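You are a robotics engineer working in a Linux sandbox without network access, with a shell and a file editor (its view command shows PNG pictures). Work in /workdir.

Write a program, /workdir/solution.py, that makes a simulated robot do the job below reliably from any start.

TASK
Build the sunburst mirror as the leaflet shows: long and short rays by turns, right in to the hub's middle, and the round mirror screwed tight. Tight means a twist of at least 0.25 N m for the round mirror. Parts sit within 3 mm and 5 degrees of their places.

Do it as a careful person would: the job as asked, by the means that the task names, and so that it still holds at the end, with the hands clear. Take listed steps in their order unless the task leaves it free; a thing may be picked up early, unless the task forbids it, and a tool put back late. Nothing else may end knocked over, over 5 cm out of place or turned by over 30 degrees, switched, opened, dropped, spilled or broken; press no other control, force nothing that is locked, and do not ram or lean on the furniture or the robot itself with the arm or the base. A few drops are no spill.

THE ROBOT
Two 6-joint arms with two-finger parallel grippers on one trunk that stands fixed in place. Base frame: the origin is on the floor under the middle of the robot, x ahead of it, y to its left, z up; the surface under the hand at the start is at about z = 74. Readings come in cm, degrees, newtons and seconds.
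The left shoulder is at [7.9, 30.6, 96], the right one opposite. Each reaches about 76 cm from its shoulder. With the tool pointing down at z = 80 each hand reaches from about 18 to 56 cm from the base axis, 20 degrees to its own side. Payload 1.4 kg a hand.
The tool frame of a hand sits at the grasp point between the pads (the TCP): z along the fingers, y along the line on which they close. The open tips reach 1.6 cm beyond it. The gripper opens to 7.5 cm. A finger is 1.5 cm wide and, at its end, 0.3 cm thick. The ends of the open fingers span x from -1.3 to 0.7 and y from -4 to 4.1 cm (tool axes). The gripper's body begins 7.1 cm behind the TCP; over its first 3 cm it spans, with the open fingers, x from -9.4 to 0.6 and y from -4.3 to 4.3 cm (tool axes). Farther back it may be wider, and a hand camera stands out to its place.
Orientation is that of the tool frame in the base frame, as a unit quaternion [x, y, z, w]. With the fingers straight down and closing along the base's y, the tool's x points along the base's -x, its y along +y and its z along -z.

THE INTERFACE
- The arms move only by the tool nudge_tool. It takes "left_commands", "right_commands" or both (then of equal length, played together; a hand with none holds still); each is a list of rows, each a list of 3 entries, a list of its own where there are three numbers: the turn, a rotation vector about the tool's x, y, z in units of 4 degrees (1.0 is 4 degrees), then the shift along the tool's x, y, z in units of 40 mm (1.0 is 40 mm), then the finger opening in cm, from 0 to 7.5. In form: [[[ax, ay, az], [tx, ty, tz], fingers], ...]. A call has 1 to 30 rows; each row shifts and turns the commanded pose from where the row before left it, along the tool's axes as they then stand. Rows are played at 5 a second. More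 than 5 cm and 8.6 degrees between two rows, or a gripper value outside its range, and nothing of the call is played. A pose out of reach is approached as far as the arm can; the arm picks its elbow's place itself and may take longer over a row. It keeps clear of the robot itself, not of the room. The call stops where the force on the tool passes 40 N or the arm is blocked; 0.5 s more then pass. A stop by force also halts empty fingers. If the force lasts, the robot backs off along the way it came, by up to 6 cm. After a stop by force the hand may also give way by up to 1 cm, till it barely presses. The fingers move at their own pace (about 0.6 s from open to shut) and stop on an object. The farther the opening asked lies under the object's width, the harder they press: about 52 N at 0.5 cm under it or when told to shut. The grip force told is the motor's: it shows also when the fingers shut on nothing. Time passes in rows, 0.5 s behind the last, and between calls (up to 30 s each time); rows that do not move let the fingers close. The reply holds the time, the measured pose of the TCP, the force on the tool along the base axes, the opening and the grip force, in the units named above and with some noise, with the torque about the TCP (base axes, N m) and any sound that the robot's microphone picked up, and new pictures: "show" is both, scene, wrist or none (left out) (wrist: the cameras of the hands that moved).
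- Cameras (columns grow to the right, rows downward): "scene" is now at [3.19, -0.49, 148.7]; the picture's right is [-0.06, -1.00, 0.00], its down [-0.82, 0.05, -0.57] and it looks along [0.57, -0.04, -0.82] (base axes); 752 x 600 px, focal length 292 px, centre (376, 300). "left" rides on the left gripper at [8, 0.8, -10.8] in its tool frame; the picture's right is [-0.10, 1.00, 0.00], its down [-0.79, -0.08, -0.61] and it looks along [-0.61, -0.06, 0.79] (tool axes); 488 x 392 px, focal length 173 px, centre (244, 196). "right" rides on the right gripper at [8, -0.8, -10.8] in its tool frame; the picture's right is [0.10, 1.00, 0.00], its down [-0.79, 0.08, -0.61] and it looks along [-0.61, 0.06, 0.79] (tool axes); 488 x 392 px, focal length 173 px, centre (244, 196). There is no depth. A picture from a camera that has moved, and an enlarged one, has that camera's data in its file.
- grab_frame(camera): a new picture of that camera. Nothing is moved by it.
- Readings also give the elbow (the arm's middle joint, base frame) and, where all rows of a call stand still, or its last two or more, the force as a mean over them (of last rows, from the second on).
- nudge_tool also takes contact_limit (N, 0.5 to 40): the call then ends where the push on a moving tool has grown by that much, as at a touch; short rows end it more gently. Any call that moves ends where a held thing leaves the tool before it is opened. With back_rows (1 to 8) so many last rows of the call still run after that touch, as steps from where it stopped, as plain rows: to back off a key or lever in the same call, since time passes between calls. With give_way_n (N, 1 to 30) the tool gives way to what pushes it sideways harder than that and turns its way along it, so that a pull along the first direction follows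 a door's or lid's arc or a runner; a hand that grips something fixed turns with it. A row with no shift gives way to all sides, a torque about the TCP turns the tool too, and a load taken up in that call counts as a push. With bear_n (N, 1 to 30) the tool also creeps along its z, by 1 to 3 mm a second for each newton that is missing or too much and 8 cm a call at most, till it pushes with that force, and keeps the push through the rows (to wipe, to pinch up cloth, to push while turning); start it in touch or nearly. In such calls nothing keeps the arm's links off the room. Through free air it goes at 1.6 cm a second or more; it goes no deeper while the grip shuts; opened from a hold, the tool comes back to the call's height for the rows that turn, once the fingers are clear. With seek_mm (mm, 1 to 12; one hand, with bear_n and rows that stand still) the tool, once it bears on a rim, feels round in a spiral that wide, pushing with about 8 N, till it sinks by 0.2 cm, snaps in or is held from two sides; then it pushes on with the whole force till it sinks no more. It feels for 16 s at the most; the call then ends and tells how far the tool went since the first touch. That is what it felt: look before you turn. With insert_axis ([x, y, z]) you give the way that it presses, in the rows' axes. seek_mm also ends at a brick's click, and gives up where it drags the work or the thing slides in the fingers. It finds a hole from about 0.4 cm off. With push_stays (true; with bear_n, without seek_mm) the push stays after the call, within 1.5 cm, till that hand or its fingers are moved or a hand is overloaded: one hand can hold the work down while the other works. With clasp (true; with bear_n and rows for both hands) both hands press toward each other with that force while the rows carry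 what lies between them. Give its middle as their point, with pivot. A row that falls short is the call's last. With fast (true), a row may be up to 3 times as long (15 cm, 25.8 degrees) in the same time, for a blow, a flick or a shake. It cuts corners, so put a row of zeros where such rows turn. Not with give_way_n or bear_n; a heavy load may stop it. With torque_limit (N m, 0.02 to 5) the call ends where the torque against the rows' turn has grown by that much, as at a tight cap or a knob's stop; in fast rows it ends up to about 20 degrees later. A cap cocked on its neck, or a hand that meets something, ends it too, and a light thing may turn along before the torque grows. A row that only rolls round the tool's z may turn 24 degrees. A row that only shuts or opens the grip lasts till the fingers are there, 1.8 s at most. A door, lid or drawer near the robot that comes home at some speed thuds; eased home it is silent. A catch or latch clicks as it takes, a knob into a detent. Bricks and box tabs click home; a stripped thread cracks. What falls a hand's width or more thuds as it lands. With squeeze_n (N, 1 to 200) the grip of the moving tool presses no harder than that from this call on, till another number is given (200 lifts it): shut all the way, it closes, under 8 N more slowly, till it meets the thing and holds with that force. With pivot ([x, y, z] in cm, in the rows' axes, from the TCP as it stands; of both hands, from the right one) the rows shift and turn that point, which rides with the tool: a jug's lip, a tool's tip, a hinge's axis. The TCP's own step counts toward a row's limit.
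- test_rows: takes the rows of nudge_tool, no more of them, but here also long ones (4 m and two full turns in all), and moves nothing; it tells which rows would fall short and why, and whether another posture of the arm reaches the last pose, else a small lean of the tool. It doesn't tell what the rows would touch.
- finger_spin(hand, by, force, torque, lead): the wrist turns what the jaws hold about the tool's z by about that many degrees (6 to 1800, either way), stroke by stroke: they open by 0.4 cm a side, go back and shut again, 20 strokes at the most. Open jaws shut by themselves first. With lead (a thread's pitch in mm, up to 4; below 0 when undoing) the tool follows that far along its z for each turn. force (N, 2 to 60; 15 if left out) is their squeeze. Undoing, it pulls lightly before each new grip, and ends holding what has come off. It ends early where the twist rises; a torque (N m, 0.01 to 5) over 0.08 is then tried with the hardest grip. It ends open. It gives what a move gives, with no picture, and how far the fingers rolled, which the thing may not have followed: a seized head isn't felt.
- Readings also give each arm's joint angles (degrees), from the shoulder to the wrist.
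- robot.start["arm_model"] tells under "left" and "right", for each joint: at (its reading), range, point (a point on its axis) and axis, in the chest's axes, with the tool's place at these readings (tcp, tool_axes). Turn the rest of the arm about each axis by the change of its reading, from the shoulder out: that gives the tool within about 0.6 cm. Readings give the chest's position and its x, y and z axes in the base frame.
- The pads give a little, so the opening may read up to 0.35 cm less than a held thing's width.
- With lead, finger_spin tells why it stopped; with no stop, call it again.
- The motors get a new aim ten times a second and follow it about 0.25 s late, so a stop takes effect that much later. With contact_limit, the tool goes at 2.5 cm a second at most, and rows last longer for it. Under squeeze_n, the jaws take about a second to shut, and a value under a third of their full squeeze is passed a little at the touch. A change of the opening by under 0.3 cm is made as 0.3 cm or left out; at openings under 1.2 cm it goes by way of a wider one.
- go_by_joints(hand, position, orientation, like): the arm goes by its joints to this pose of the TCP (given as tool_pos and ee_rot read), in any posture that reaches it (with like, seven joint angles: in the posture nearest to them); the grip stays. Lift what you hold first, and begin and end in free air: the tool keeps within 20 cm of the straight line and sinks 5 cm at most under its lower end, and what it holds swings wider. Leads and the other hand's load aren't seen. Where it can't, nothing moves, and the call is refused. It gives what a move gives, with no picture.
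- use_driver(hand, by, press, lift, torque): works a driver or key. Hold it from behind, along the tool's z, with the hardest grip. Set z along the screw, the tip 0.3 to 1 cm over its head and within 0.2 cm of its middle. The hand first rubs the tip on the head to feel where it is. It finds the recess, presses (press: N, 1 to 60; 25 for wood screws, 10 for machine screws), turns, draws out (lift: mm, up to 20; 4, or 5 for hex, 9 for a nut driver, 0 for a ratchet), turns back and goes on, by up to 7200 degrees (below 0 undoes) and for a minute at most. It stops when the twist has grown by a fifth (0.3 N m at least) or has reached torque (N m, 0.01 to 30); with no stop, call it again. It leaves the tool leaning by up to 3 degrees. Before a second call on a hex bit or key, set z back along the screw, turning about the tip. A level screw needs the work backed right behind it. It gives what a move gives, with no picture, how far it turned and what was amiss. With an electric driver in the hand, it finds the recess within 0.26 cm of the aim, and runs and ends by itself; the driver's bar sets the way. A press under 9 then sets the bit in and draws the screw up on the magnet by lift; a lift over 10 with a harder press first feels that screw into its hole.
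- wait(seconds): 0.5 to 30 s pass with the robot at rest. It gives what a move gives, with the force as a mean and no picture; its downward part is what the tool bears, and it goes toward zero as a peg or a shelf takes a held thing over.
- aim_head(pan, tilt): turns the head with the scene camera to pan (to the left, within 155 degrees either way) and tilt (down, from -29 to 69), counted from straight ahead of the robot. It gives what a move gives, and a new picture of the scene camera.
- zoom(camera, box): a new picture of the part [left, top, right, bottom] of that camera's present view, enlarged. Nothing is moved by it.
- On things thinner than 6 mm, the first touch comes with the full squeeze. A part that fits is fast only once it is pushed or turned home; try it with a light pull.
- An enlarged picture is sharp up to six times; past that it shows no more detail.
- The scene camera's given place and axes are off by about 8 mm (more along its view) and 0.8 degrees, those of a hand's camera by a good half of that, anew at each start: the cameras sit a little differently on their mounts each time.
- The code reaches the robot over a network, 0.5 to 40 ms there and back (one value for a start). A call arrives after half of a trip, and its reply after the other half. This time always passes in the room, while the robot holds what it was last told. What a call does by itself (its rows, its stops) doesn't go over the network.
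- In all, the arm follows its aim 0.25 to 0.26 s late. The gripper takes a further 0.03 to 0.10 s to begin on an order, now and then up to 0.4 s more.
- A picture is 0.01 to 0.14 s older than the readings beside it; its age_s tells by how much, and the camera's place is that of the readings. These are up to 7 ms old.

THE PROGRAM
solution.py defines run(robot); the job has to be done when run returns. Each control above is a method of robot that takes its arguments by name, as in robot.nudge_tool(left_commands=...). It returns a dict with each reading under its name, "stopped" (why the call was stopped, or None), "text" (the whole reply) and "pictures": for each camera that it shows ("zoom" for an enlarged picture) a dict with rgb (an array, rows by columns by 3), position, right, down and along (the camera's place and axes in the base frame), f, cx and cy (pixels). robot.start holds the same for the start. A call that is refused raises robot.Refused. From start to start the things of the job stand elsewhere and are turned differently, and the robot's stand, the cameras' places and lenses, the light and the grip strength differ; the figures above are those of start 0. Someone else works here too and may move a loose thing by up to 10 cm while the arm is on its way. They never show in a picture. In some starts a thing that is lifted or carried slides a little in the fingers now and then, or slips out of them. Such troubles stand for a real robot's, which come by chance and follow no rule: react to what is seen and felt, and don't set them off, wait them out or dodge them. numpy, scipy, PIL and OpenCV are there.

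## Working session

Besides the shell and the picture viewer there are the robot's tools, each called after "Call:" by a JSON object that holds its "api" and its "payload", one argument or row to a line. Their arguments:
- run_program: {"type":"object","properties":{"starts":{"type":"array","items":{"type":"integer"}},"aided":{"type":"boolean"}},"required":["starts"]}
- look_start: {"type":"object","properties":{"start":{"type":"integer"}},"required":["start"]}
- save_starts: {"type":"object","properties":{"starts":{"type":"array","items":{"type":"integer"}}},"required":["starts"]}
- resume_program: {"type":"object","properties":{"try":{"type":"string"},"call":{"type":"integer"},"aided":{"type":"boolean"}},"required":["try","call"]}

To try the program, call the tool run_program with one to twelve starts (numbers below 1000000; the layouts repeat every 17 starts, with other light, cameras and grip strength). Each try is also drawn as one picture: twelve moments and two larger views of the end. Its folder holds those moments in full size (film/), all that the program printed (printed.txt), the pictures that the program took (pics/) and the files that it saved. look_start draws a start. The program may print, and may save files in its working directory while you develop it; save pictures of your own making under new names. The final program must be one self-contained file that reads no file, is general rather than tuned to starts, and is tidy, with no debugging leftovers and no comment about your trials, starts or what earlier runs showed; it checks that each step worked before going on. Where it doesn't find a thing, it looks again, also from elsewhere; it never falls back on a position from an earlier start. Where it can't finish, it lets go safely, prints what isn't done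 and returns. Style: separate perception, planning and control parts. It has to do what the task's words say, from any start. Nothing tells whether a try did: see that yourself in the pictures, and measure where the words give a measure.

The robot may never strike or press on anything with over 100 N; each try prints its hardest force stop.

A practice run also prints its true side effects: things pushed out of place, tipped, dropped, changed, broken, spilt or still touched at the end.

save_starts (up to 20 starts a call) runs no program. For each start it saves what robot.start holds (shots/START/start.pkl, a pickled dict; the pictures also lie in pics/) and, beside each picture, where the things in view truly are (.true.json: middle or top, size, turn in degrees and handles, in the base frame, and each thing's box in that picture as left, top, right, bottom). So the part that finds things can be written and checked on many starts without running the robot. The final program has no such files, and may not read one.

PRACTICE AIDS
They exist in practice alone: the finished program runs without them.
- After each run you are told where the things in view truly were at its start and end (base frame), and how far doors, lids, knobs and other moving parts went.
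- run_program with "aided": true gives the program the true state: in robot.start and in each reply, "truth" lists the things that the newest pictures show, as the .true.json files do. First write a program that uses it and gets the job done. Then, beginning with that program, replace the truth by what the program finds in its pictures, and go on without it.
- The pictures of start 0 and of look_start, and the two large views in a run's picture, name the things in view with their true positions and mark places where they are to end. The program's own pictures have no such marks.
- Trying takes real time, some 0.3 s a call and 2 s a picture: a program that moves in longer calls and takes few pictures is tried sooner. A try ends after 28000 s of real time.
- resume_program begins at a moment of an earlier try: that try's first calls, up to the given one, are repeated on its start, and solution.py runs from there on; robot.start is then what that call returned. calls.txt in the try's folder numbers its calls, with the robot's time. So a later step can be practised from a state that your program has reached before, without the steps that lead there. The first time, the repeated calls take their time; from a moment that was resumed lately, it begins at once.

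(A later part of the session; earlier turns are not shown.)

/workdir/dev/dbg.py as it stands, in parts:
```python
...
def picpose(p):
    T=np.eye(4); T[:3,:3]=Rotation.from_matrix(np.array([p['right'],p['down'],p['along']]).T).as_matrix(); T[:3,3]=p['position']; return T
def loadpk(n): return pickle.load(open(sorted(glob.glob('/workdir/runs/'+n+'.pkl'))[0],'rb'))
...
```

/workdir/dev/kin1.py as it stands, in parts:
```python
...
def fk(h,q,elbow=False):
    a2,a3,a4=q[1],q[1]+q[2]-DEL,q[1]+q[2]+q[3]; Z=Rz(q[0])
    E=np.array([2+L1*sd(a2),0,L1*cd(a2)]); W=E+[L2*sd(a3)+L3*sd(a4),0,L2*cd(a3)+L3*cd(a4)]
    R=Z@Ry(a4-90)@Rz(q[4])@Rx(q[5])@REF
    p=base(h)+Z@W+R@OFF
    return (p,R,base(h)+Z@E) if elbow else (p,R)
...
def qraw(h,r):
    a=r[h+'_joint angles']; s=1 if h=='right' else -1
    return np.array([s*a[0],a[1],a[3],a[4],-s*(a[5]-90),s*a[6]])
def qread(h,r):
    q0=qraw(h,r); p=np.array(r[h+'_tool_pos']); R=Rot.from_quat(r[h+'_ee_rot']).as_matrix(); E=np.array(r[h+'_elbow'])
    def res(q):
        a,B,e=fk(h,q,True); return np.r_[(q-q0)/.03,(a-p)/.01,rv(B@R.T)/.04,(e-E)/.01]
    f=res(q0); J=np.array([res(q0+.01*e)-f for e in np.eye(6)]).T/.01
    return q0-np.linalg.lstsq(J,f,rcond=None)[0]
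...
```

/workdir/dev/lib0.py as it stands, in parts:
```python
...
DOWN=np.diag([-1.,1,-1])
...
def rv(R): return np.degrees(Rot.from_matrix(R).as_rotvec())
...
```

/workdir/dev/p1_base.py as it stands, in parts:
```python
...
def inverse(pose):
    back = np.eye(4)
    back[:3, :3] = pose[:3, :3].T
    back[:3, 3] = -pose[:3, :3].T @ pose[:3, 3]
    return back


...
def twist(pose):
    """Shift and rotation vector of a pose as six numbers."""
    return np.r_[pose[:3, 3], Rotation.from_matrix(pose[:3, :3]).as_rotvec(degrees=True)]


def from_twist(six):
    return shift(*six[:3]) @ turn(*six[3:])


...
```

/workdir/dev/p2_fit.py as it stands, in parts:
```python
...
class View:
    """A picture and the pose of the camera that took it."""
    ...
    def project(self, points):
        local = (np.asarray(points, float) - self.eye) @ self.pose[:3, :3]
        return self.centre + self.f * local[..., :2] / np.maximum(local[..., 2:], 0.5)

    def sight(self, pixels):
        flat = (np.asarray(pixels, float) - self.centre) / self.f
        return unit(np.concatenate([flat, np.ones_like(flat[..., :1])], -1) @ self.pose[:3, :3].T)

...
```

View /tmp/a.png

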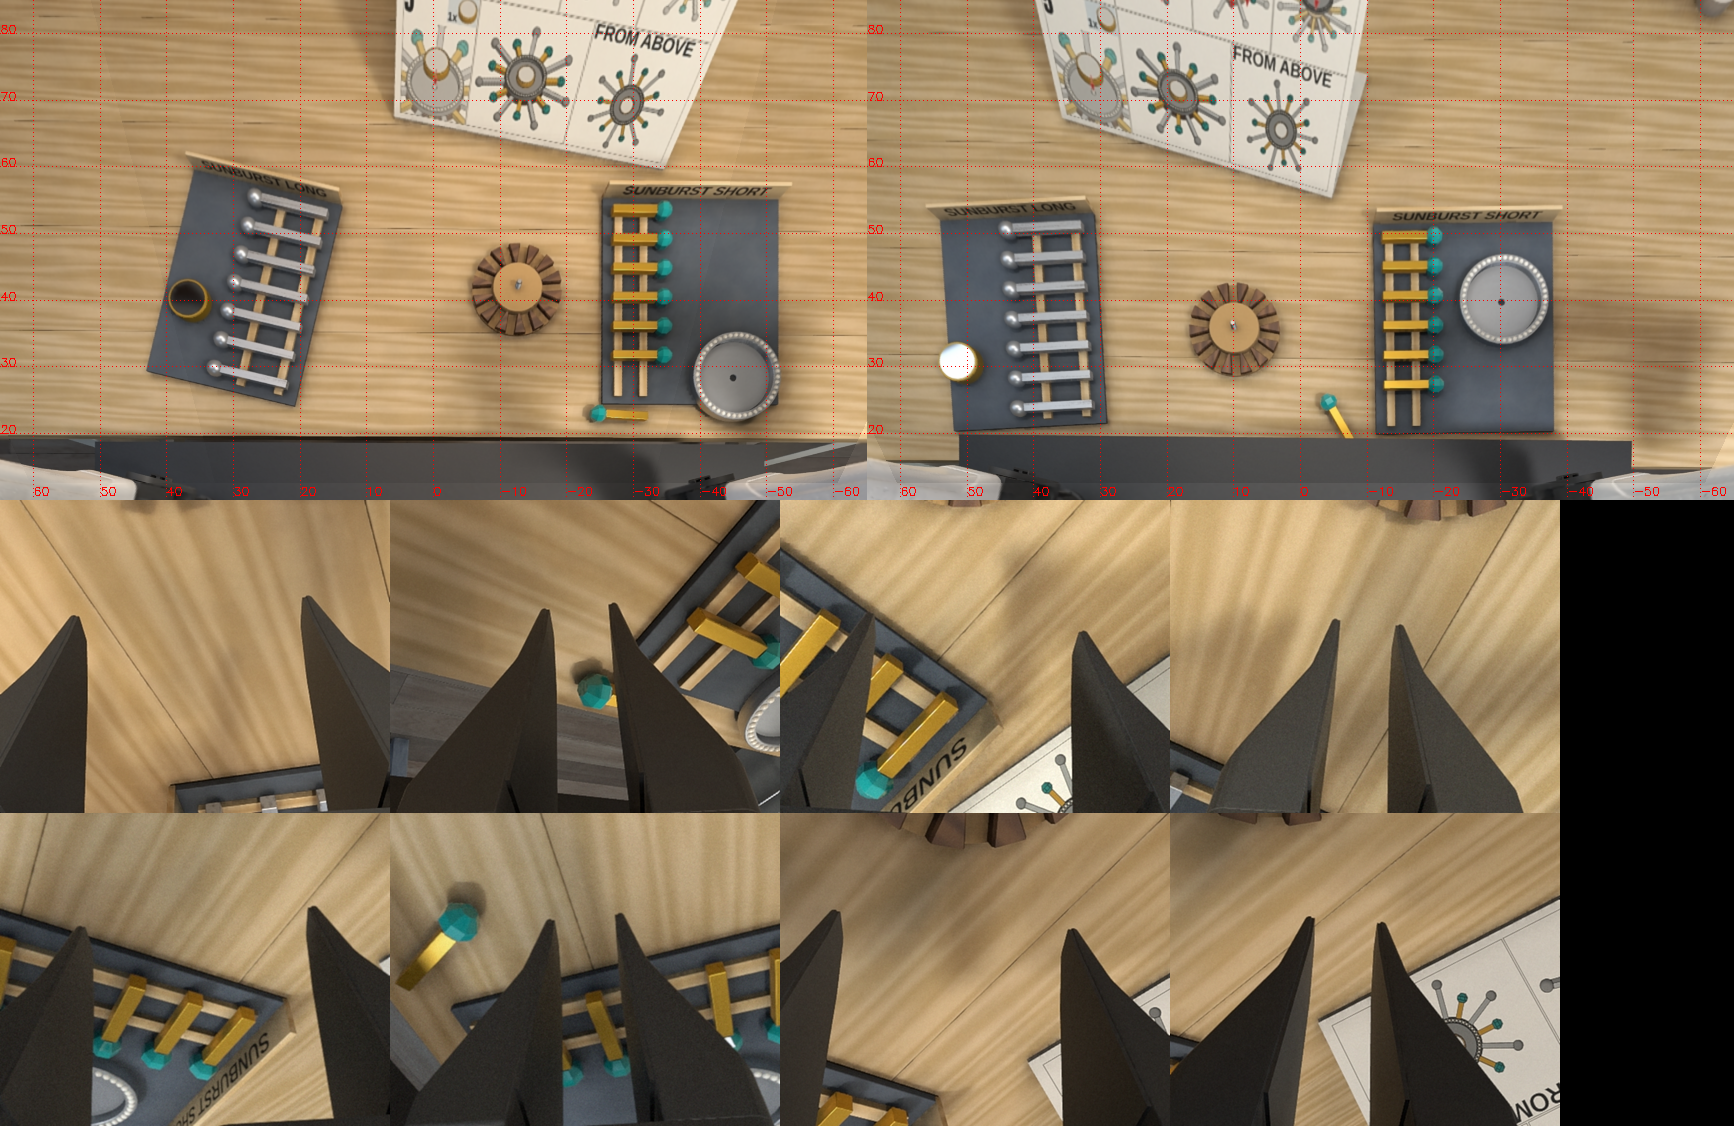

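```bash
cd /workdir/dev; cat > t6.py <<'EOF'
for f in ('p1_base','p2_fit','dbg','lib0','kin1'): exec(open(f'/workdir/dev/{f}.py').read())
np.set_printoptions(precision=3,suppress=True,linewidth=200)
def FK(h,q):
    p,R=fk(h,q); T=np.eye(4); T[:3,:3]=R; T[:3,3]=p; return T
MM={}
for h in('left','right'):
    A=[];Z=[]
    for i in range(17):
        d=pickle.load(open(f'../shots/{i}/start.pkl','rb')); q=qread(h,d); A.append(twist(inverse(FK(h,q))@picpose(d['pictures'][h]))); Z.append(np.r_[q-qraw(h,d),FK(h,q)[:3,3]-d[h+'_tool_pos'],rv(FK(h,q)[:3,:3]@DOWN.T)])
    print(h,np.mean(A,0),np.std(A,0)); print(np.std(Z,0)); MM[h]=from_twist(np.mean(A,0))
def tips(v,w):
    out=[]
    for s in(-1,1):
        u=v.project([.4,s*(w/2+.15),1.6]); r=int(v.f*.06); x0,y0=(u-r).astype(int); win=v.smooth[y0:y0+2*r+r//2,x0:x0+2*r].max(2)
        lo,hi=np.percentile(win,[3,70]); n,lab=cv2.connectedComponents((win<lo+.45*(hi-lo)).astype(np.uint8)); k=np.bincount(lab[-1],minlength=2)[1:].argmax()+1
        ys,xs=np.nonzero(lab==k); top=ys.min(); out.append([x0+xs[ys<=top+.004*v.f].mean()+.5,y0+top,top>0 and hi>2*lo])
    return np.array(out)
for s in(17,18,19,27):
  for h in('left','right'):
    L=[]
    for n in(0,1):
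        p=loadpk(f'009_start{s}/{h}_fz{n}'); v=View(p,MM[h]); w=p['read'][h+'_width']; t=tips(v,w)
        if t[:,2].all():
            a,b=v.sight(t[:,:2]); k=np.linalg.lstsq(np.stack([-a,b],1),[0,w+.3,0],rcond=None)[0]; L.append((w,v.eye+(a*k[0]+b*k[1])/2))
    print(s,h,L)
EOF
python3 t6.py
```

```text
left [  7.984   0.785 -10.771 -28.465 -31.383  91.751] [0.032 0.025 0.011 0.064 0.052 0.045]
[0.031 0.041 0.029 0.022 0.027 0.015 0.007 0.008 0.008 0.446 0.346 0.502]
right [  7.954  -0.777 -10.863 -30.603 -27.738  81.096] [0.096 0.047 0.096 0.074 0.051 0.048]
[0.028 0.033 0.032 0.029 0.016 0.014 0.008 0.007 0.012 0.418 0.453 0.558]
17 left [(7.5, array([ 0.889, -0.097,  1.43 ])), (1.97, array([ 0.918, -0.1  ,  1.392]))]
17 right [(7.5, array([ 1.255, -0.488,  0.491])), (2.02, array([-0.257,  0.134,  2.107]))]
18 left [(7.5, array([ 1.233, -0.336,  1.24 ])), (1.95, array([ 1.368, -0.326,  1.012]))]
18 right [(7.5, array([0.856, 0.146, 0.313])), (2.03, array([0.928, 0.128, 0.185]))]
19 left [(1.99, array([ 2.313,  0.537, -1.192]))]
19 right []
27 left [(7.5, array([ 1.318, -0.077,  0.845])), (2.02, array([0.953, 0.1  , 1.454]))]
27 right [(7.5, array([ 0.768, -0.664,  1.308])), (2.04, array([ 0.902, -0.709,  1.083]))]
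```

```bash
cd /workdir; ls . dev runs; cat dev/p1_base.py
```

```text
.:
dev
pics
runs
shots
solution.py
start0

dev:
dbg.py
e1.py
e2.py
e3.py
e4.py
e5.py
kin0.py
kin1.py
lib0.py
meas_hub.py
mont.py
p1_base.py
p2_fit.py
plot.py
t1.py
t2.py
t3.py
t4.py
t5.py
t6.py

runs:
002_start9
003_start9
004_start0
005_start0
006_start11
007_start11
008_start11
009_start17
009_start18
009_start19
009_start27
"""Builds the sunburst mirror: long rays, short rays, pearl plate, round mirror.

Lengths are in cm and angles in degrees. A pose is a 4 x 4 matrix.
"""
import math

import cv2
import numpy as np
from scipy.spatial.transform import Rotation

# ---------------------------------------------------------------------------
# Geometry
# ---------------------------------------------------------------------------


def unit(v):
    v = np.asarray(v, float)
    return v / np.maximum(np.linalg.norm(v, axis=-1, keepdims=True), 1e-12)


def norm(v):
    return float(np.linalg.norm(v))


def sind(a):
    return math.sin(math.radians(a))


def cosd(a):
    return math.cos(math.radians(a))


def wrap(a, period=360.0):
    return (a + period / 2) % period - period / 2


def bearing(v):
    return math.degrees(math.atan2(v[1], v[0]))


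def heading(a):
    return np.array([cosd(a), sind(a), 0.0])


def shift(x=0.0, y=0.0, z=0.0):
    pose = np.eye(4)
    pose[:3, 3] = x, y, z
    return pose


def turn(x=0.0, y=0.0, z=0.0):
    """Pose that turns by the rotation vector (x, y, z)."""
    pose = np.eye(4)
    pose[:3, :3] = cv2.Rodrigues(np.radians([float(x), float(y), float(z)]))[0]
    return pose


def inverse(pose):
    back = np.eye(4)
    back[:3, :3] = pose[:3, :3].T
    back[:3, 3] = -pose[:3, :3].T @ pose[:3, 3]
    return back


def carry(pose, points):
    return np.asarray(points, float) @ pose[:3, :3].T + pose[:3, 3]


def twist(pose):
    """Shift and rotation vector of a pose as six numbers."""
    return np.r_[pose[:3, 3], Rotation.from_matrix(pose[:3, :3]).as_rotvec(degrees=True)]


def from_twist(six):
    return shift(*six[:3]) @ turn(*six[3:])


def place_of(pose):
    return pose[:3, 3]


def yaw_of(pose):
    return bearing(pose[:3, 0])


def tilt_of(pose):
    return math.degrees(math.acos(min(1.0, abs(pose[2, 2]))))


def flat_distance(a, b):
    return math.hypot(a[0] - b[0], a[1] - b[1])


def ring(radius, height, count, phase=0.0):
    a = np.radians(phase) + np.arange(count) * 2 * np.pi / count
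    return np.stack([radius * np.cos(a), radius * np.sin(a), np.full(count, float(height))], 1)
```

```bash
cd /workdir; cat dev/p2_fit.py; cat dev/kin1.py; cat dev/lib0.py
```

```text
# ---------------------------------------------------------------------------
# Perception: pictures and edge models
# ---------------------------------------------------------------------------

TABLE = 74.0
SLOTS = 14
SLOT_STEP = 360.0 / SLOTS
SLOT_FLOOR, TOOTH_TOP, SLOT_HALF = 0.6, 1.44, 0.64
BOSS_RADIUS, BOSS_TOP, HUB_RADIUS, STUD_TOP = 3.75, 1.66, 6.8, 3.3
BAR_HALF, BALL = 0.6, 1.2
RAY_LENGTH = {"long": 12.2, "short": 8.8}

ANY, DARK, BRIGHT = 0, 1, -1


class View:
    """A picture and the pose of the camera that took it."""

    def __init__(self, picture, pose):
        self.rgb = picture["rgb"]
        self.pose = pose
        self.f = picture["f"]
        self.centre = np.array([picture["cx"], picture["cy"]])
        self.size = np.array(self.rgb.shape[1::-1])
        self.eye = place_of(pose)
        self.smooth = cv2.GaussianBlur(self.rgb.astype(np.float32), (0, 0), 0.7)

    def project(self, points):
        local = (np.asarray(points, float) - self.eye) @ self.pose[:3, :3]
        return self.centre + self.f * local[..., :2] / np.maximum(local[..., 2:], 0.5)

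    def sight(self, pixels):
        flat = (np.asarray(pixels, float) - self.centre) / self.f
        return unit(np.concatenate([flat, np.ones_like(flat[..., :1])], -1) @ self.pose[:3, :3].T)

    def on_level(self, pixels, height):
        sight = self.sight(pixels)
        return self.eye + sight * (height - self.eye[2]) / sight[..., 2:]

    def inside(self, pixels, margin=2.0):
        return np.all((pixels > margin) & (pixels < self.size - margin), -1)

    def colours(self, pixels):
        """Smoothed colours at a grid (rows, columns, 2) of pixel positions."""
        grid = (pixels - 0.5).astype(np.float32)
        return cv2.remap(self.smooth, grid, None, cv2.INTER_LINEAR, borderMode=cv2.BORDER_REPLICATE)


def edge_table(points, along, outward, shade, weight=1.0):
    """One row for each edge point: place, direction, outward side, shade inside, weight."""
    ones = np.ones((len(points), 1))
    return np.hstack([points, along * ones, outward * ones, shade * ones, weight * ones])


def circle_edges(radius, height, count, shade, weight=1.0):
    out = ring(1.0, 0.0, count)
    return edge_table(ring(radius, height, count), ring(1.0, 0.0, count, 90.0), out, shade, weight)


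def ball_edges(centre, radius, eye, count=28):
    sight = eye - centre
    far = norm(sight)
    side = unit(np.cross(sight, [0.31, 0.95, 0.02]))
    axes = np.array([side, np.cross(sight / far, side), sight / far])
    out = ring(1.0, 0.0, count) @ axes
    near = radius * radius / far
    points = centre + near * axes[2] + out * math.sqrt(radius * radius - near * near)
    return edge_table(points, ring(1.0, 0.0, count, 90.0) @ axes, out, ANY)


class Prism:
    """A convex body given as a stack of quadrilaterals, sampled along its edges."""

    def __init__(self, layers, spacing, shortest=0.7):
        corners = np.concatenate(layers)
        top = len(corners) - 4
        faces = [[0, 1, 2, 3], [top, top + 1, top + 2, top + 3]]
        faces += [[k + i, k + (i + 1) % 4, k + 4 + (i + 1) % 4, k + 4 + i]
                  for k in range(0, top, 4) for i in range(4)]
        sides = {}
        for face in faces:
            quad = corners[face]
            normal = unit(np.cross(quad[2] - quad[0], quad[3] - quad[1]))
            normal *= np.sign(normal @ (quad.mean(0) - corners.mean(0)))
            for i in range(4):
                sides.setdefault(tuple(sorted((face[i], face[i - 1]))), []).append(normal)
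        rows = []
        for (a, b), normals in sides.items():
            run = corners[b] - corners[a]
            if norm(run) >= shortest:
                count = max(3, round(norm(run) / spacing))
                for t in np.linspace(0.17, norm(run) - 0.17, count) / norm(run):
                    rows.append(np.r_[corners[a] + t * run, unit(run), normals[0], normals[1]])
        self.rows = np.array(rows)

    def repeated(self, poses):
        rows = self.rows.reshape(-1, 4, 3)
        self.rows = np.concatenate([rows @ p[:3, :3].T for p in poses]).reshape(-1, 12)
        return self

    def edges(self, eye, shade, crease_weight=0.0):
        points, along, first, second = np.split(self.rows, 4, 1)
        sight = unit(eye - points)
        a, b = (sight * first).sum(1), (sight * second).sum(1)
        rim = (a > 0) != (b > 0)
        table = [edge_table(points[rim], along[rim], (first + second)[rim], shade)]
        crease = (a > 0.25) & (b > 0.25)
        if crease_weight:
            table.append(edge_table(points[crease], along[crease], (first - second)[crease], ANY, crease_weight))
        return np.concatenate(table)


def hidden_by_box(points, eye, low, high):
    """Which points lie behind or in the box from low to high, as seen from the eye."""
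    run = eye - points
    run = np.where(np.abs(run) < 1e-9, 1e-9, run)
    a, b = (np.asarray(low) - points) / run, (np.asarray(high) - points) / run
    enter, leave = np.minimum(a, b).max(1), np.maximum(a, b).min(1)
    return (enter < leave) & (leave > 0) & (enter < 1)


def hidden_by_disc(points, eye, radius, height):
    run = eye - points
    cross = points + run * ((height - points[:, 2]) / run[:, 2])[:, None]
    return (points[:, 2] < height - 0.01) & (np.hypot(cross[:, 0], cross[:, 1]) < radius)


def hidden_by_ball(points, eye, centre, radius):
    sight = unit(eye - points)
    reach = np.maximum(((centre - points) * sight).sum(1), 0.0)
    return np.linalg.norm(points + sight * reach[:, None] - centre, axis=1) < radius


def slot_pose(slot):
    """Pose, in the hub's frame, of a ray that sits right in this slot."""
    return turn(z=slot * SLOT_STEP) @ shift(BOSS_RADIUS, 0.0, SLOT_FLOOR + BAR_HALF)


class RayModel:
    """A ray: the origin is the middle of its blunt end and x runs to the ball."""

    def __init__(self, kind):
        self.kind = kind
        self.length = RAY_LENGTH[kind]
        self.bar_length = self.length - 2 * BALL + 0.2
        self.ball = np.array([self.length - BALL, 0.0, 0.0])
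        square = np.array([[0, -1, -1], [0, 1, -1], [0, 1, 1], [0, -1, 1]]) * BAR_HALF
        self.bar = Prism([square, square + [self.bar_length, 0, 0]], 0.3)

    def hides(self, points, eye, margin=0.05):
        half = BAR_HALF + margin
        return (hidden_by_box(points, eye, [-margin, -half, -half], [self.bar_length, half, half])
                | hidden_by_ball(points, eye, self.ball, BALL + margin))

    def edges(self, eye):
        bar = self.bar.edges(eye, ANY, 0.4)
        bar[bar[:, 0] < 1e-6, 10] *= 3.0
        bar = bar[~hidden_by_ball(bar[:, :3], eye, self.ball, BALL)]
        ball = ball_edges(self.ball, BALL if self.kind == "long" else BALL - 0.04, eye)
        half = BAR_HALF + 0.1
        ball = ball[~hidden_by_box(ball[:, :3], eye, [0, -half, -half], [self.bar_length + 0.1, half, half])]
        return np.concatenate([bar, ball])


RAYS = {kind: RayModel(kind) for kind in RAY_LENGTH}


def tooth_layer(height, half_gap):
    half = SLOT_STEP / 2
    spread = [(r, s * (r * sind(half) - half_gap) / cosd(half)) for r, s in ((3.9, -1), (6.7, -1), (6.7, 1), (3.9, 1))]
    return np.array([[x, y, height] for x, y in spread])


class HubModel:
    """The hub: the origin is under its middle and x runs along a slot."""

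    teeth = Prism([tooth_layer(SLOT_FLOOR, SLOT_HALF), tooth_layer(TOOTH_TOP - 0.17, SLOT_HALF),
                   tooth_layer(TOOTH_TOP, SLOT_HALF + 0.116)], 0.45
                  ).repeated([turn(z=(k + 0.5) * SLOT_STEP) for k in range(SLOTS)])

    def __init__(self, filled=None):
        self.filled = filled or {}

    def edges(self, eye):
        teeth = self.teeth.edges(eye, DARK)
        teeth = teeth[~hidden_by_disc(teeth[:, :3], eye, BOSS_RADIUS + 0.05, BOSS_TOP)]
        table = np.concatenate([teeth, circle_edges(3.66, BOSS_TOP, 56, BRIGHT, 0.5)])
        for slot, kind in self.filled.items():
            back = inverse(slot_pose(slot))
            table = table[~RAYS[kind].hides(carry(back, table[:, :3]), carry(back, eye), 0.12)]
        return table


def find_edges(view, pixels, normals, shade, reach):
    """Searches along each normal for the edge; gives its offset in pixels and its contrast."""
    step = 0.5 if reach < 12 else 1.0
    count = int(reach / step) + 3
    offsets = np.arange(-count, count + 1) * step
    line = pixels[:, None] + normals[:, None] * offsets[:, None]
    side = (normals[:, ::-1] * [1.2, -1.2])[:, None]
    colour = (view.colours(line) + view.colours(line + side) + view.colours(line - side)) / 3
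    change = colour[:, 4:] - colour[:, :-4]
    level = cv2.blur(colour.mean(2), (11, 1))[:, 2:-2] + 25.0
    light = change.mean(2)
    tint = change - colour[:, 2:-2] * (light / (colour[:, 2:-2].mean(2) + 5.0))[..., None]
    free = np.sqrt(light ** 2 + 1.5 * (tint ** 2).sum(2))
    strength = np.where(shade[:, None] == ANY, free, light * shade[:, None])
    offsets = offsets[2:-2]
    peak = (strength[:, 1:-1] >= strength[:, :-2]) & (strength[:, 1:-1] > strength[:, 2:])
    merit = np.sqrt(np.maximum(strength / level, 0)) * np.exp(-0.7 * (offsets / reach) ** 2)
    best = (merit[:, 1:-1] * peak).argmax(1) + 1
    rows = np.arange(len(pixels))
    before, top, after = (strength[rows, best + k] for k in (-1, 0, 1))
    fine = np.clip(0.5 * (after - before) / np.maximum(2 * top - before - after, 1e-6), -0.5, 0.5)
    return offsets[best] + fine * step, top / level[rows, best] * peak[rows, best - 1]


class Fit:
    """A fitted pose, the share of edge points that were found, and its uncertainty."""

    def __init__(self, pose, support, count, spread):
        self.pose, self.support, self.count, self.spread = pose, support, count, spread


def edge_terms(view, model, pose, reach, hidden):
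    """Linearised edge errors in cm for small moves of the model along its own axes."""
    eye = carry(inverse(pose), view.eye)
    table = model.edges(eye)
    points = carry(pose, table[:, :3])
    pixels = view.project(points)
    keep = view.inside(pixels, 4.0)
    if hidden is not None:
        keep &= ~hidden(points, view.eye)
    if keep.sum() < 3:
        return None
    table, points, pixels = table[keep], points[keep], pixels[keep]
    across = unit(np.cross(table[:, 3:6], table[:, :3] - eye))
    across *= np.where((across * table[:, 6:9]).sum(1) < 0, -1.0, 1.0)[:, None]
    along = unit(view.project(points + 0.01 * table[:, 3:6] @ pose[:3, :3].T) - pixels)
    normals = along[:, ::-1] * [1, -1]
    scale = ((view.project(points + 0.01 * across @ pose[:3, :3].T) - pixels) * normals).sum(1) / 0.01
    normals *= np.sign(scale)[:, None]
    scale = np.maximum(np.abs(scale), 1e-3)
    offset, contrast = find_edges(view, pixels, normals, table[:, 9], max(2.0, reach * np.median(scale)))
    slope = np.hstack([across, np.radians(np.cross(table[:, :3], across))])
    weight = table[:, 10] * np.clip((contrast - 0.03) / 0.07, 0.0, 1.0)
    noise = np.hypot(0.35 / scale, 0.012)
    return slope, offset / scale, weight, noise


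def fit_pose(views, model, guess, doubt, reaches, hidden=None, pivot=(0.0, 0.0, 0.0)):
    """Moves the model from the guess onto the edges in the views.

    doubt: how far the guess may be off along and about its axes, taken at the pivot.
    reaches: how far edges are sought in each round.
    """
    pose, centre = guess, shift(*pivot)
    prior = np.diag(1.0 / np.square(doubt))
    for reach in reaches:
        terms = [t for t in (edge_terms(v, model, pose, reach, hidden) for v in views) if t]
        if not terms:
            return Fit(guess, 0.0, 0, np.array(doubt, float))
        slope, error, weight, noise = (np.concatenate(part) for part in zip(*terms))
        slope[:, 3:] -= np.radians(np.cross(pivot, slope[:, :3]))
        drift = twist(inverse(guess @ centre) @ pose @ centre)
        move = np.zeros(6)
        for width in (0.7, 0.45, 0.3, 0.2, 0.2):
            sigma = np.maximum(noise * 1.5, reach * width)
            trust = weight / (1 + ((error - slope @ move) / sigma) ** 2) ** 2
            gain = trust / (4.0 * np.maximum(noise, 0.1 * reach) ** 2)
            normal = slope.T @ (slope * gain[:, None]) + prior
            move = np.linalg.solve(normal, slope.T @ (gain * error) - prior @ drift)
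        pose = pose @ centre @ from_twist(move) @ inverse(centre)
    found = (np.abs(error - slope @ move) < 2.5 * noise) & (weight > 0.15)
    return Fit(pose, float(found.mean()), int(found.sum()), np.sqrt(np.diag(np.linalg.inv(normal))))


REF=np.array([[0.,0,1],[0,1,0],[-1,0,0]])
L1,L2,DEL,L3=26.4,math.hypot(24.5,6),math.degrees(math.atan2(6,24.5)),7.4
OFF=np.array([4.395,0,16.625])
def base(h): return np.array([6.,30 if h=='left' else -30,96])
def sd(a): return math.sin(math.radians(a))
def cd(a): return math.cos(math.radians(a))
def fk(h,q,elbow=False):
    a2,a3,a4=q[1],q[1]+q[2]-DEL,q[1]+q[2]+q[3]; Z=Rz(q[0])
    E=np.array([2+L1*sd(a2),0,L1*cd(a2)]); W=E+[L2*sd(a3)+L3*sd(a4),0,L2*cd(a3)+L3*cd(a4)]
    R=Z@Ry(a4-90)@Rz(q[4])@Rx(q[5])@REF
    p=base(h)+Z@W+R@OFF
    return (p,R,base(h)+Z@E) if elbow else (p,R)
def ik(h,p,R):
    W=p-R@OFF-base(h); psi=math.degrees(math.atan2(W[1],W[0]))
    a,s5,s6=Rot.from_matrix(Rz(-psi)@R@REF.T).as_euler('YZX',degrees=True); a4=(a+90)%360
    r=math.hypot(W[0],W[1])-2-L3*sd(a4); z=W[2]-L3*cd(a4); c=(r*r+z*z-L1*L1-L2*L2)/(2*L1*L2)
    if abs(c)>1: return None
    e=math.degrees(math.acos(c)); q2=math.degrees(math.atan2(r,z)-math.atan2(L2*sd(e),L1+L2*cd(e)))
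    return np.array([psi,q2,e+DEL,a4-q2-e-DEL,s5,s6])
def qraw(h,r):
    a=r[h+'_joint angles']; s=1 if h=='right' else -1
    return np.array([s*a[0],a[1],a[3],a[4],-s*(a[5]-90),s*a[6]])
def qread(h,r):
    q0=qraw(h,r); p=np.array(r[h+'_tool_pos']); R=Rot.from_quat(r[h+'_ee_rot']).as_matrix(); E=np.array(r[h+'_elbow'])
    def res(q):
        a,B,e=fk(h,q,True); return np.r_[(q-q0)/.03,(a-p)/.01,rv(B@R.T)/.04,(e-E)/.01]
    f=res(q0); J=np.array([res(q0+.01*e)-f for e in np.eye(6)]).T/.01
    return q0-np.linalg.lstsq(J,f,rcond=None)[0]
def play(x,h,qs,w=None,**k):
    rows=[]; p0,R0=x.cmd[h]
    if w is not None: x.w[h]=w
    for q in qs:
        p,R=fk(h,q); rows.append([list(rv(R0.T@R)/4),list(R0.T@(p-p0)/4),x.w[h]]); p0,R0=p,R
    x.last=x.r.nudge_tool(**{h+'_commands':rows},**k); x.cmd[h]=(p0,R0); return qread(h,x.last)
def joints(x,h,p,R):
    x.last=x.r.go_by_joints(hand=h,position=list(p),orientation=list(Rot.from_matrix(R).as_quat())); x.cmd[h]=(np.array(p,float),R); x.rep(h,'gbj')
import numpy as np, pickle, time, math
import cv2
from scipy.spatial.transform import Rotation as Rot
np.set_printoptions(precision=3,suppress=True,linewidth=200)
DOWN=np.diag([-1.,1,-1])
def Rz(a): return Rot.from_euler('z',a,degrees=True).as_matrix()
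def Ry(a): return Rot.from_euler('y',a,degrees=True).as_matrix()
def Rx(a): return Rot.from_euler('x',a,degrees=True).as_matrix()
def rv(R): return np.degrees(Rot.from_matrix(R).as_rotvec())
class X:
    def __init__(s,robot):
        s.r=robot; s.last=robot.start; s.cmd={}; s.w={}; s.n=0
        for h in('left','right'):
            s.cmd[h]=s.pose(h); s.w[h]=s.last[h+'_width']
    def pose(s,h): return np.array(s.last[h+'_tool_pos']),Rot.from_quat(s.last[h+'_ee_rot']).as_matrix()
    def rows(s,h,p,R,w,step=3.,ang=7.,nmin=1):
        p0,R0=s.cmd[h]; d=rv(R0.T@R); n=max(nmin,int(np.ceil(max(np.linalg.norm(p-p0)/step,np.linalg.norm(d)/ang))))
        rows=[]
        for i in range(n):
            Ri=R0@Rot.from_rotvec(np.radians(d*i/n)).as_matrix()
            rows.append([list(d/n/4),list(Ri.T@(p-p0)/n/4),w])
        return rows
    def go(s,h,p,R=None,w=None,step=3.,hold=0,tag='',nmin=1,**k):
        p=np.array(p,float)
        if R is None: R=s.cmd[h][1]
        if w is None: w=s.w[h]
        s.w[h]=w
        rows=s.rows(h,p,R,w,step,nmin=nmin)+[[[0,0,0],[0,0,0],w]]*hold
        for i in range(0,len(rows),30):
            s.last=s.r.nudge_tool(**{h+'_commands':rows[i:i+30]},**k)
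        s.cmd[h]=(p,R)
        s.rep(h,tag)
        return s.last
    def rep(s,h,tag=''):
        q,Q=s.pose(h); p,R=s.cmd[h]
        print(f"{tag} t={s.last['time_s']} {h} cmd {p} err {q-p} rot {rv(Q@R.T).round(2)} F {s.last[h+'_force']} w {s.last[h+'_width']} g {s.last[h+'_grasp_force']} q {s.last[h+'_joint angles']} stop {s.last['stopped']}")
    def keep(s,name,pic):
        d=dict(pic); d['read']={k:v for k,v in s.last.items() if k not in('pictures','text')}
        pickle.dump(d,open(name+'.pkl','wb')); cv2.imwrite(name+'.png',pic['rgb'][...,::-1]); return d
    def grab(s,cam,name):
        r=s.r.grab_frame(camera=cam); d=dict(r['pictures'][cam]); d['truth']=r.get('truth'); return s.keep(name,d)
    def zoom(s,cam,box,name):
        r=s.r.zoom(camera=cam,box=[float(b) for b in box]); d=dict(r['pictures']['zoom']); d['truth']=r.get('truth'); return s.keep(name,d)
def proj(pic,P):
    d=np.asarray(P,float)-pic['position']
    z=d@pic['along']; return np.stack([pic['cx']+pic['f']*(d@pic['right'])/z,pic['cy']+pic['f']*(d@pic['down'])/z],-1)
def box_at(pic,P,mag):
    u,v=proj(pic,P); H,W=pic['rgb'].shape[:2]; w,h=W/mag/2,H/mag/2
    u=min(max(u,w),W-w); v=min(max(v,h),H-h)
    return [u-w,v-h,u+w,v+h]
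```

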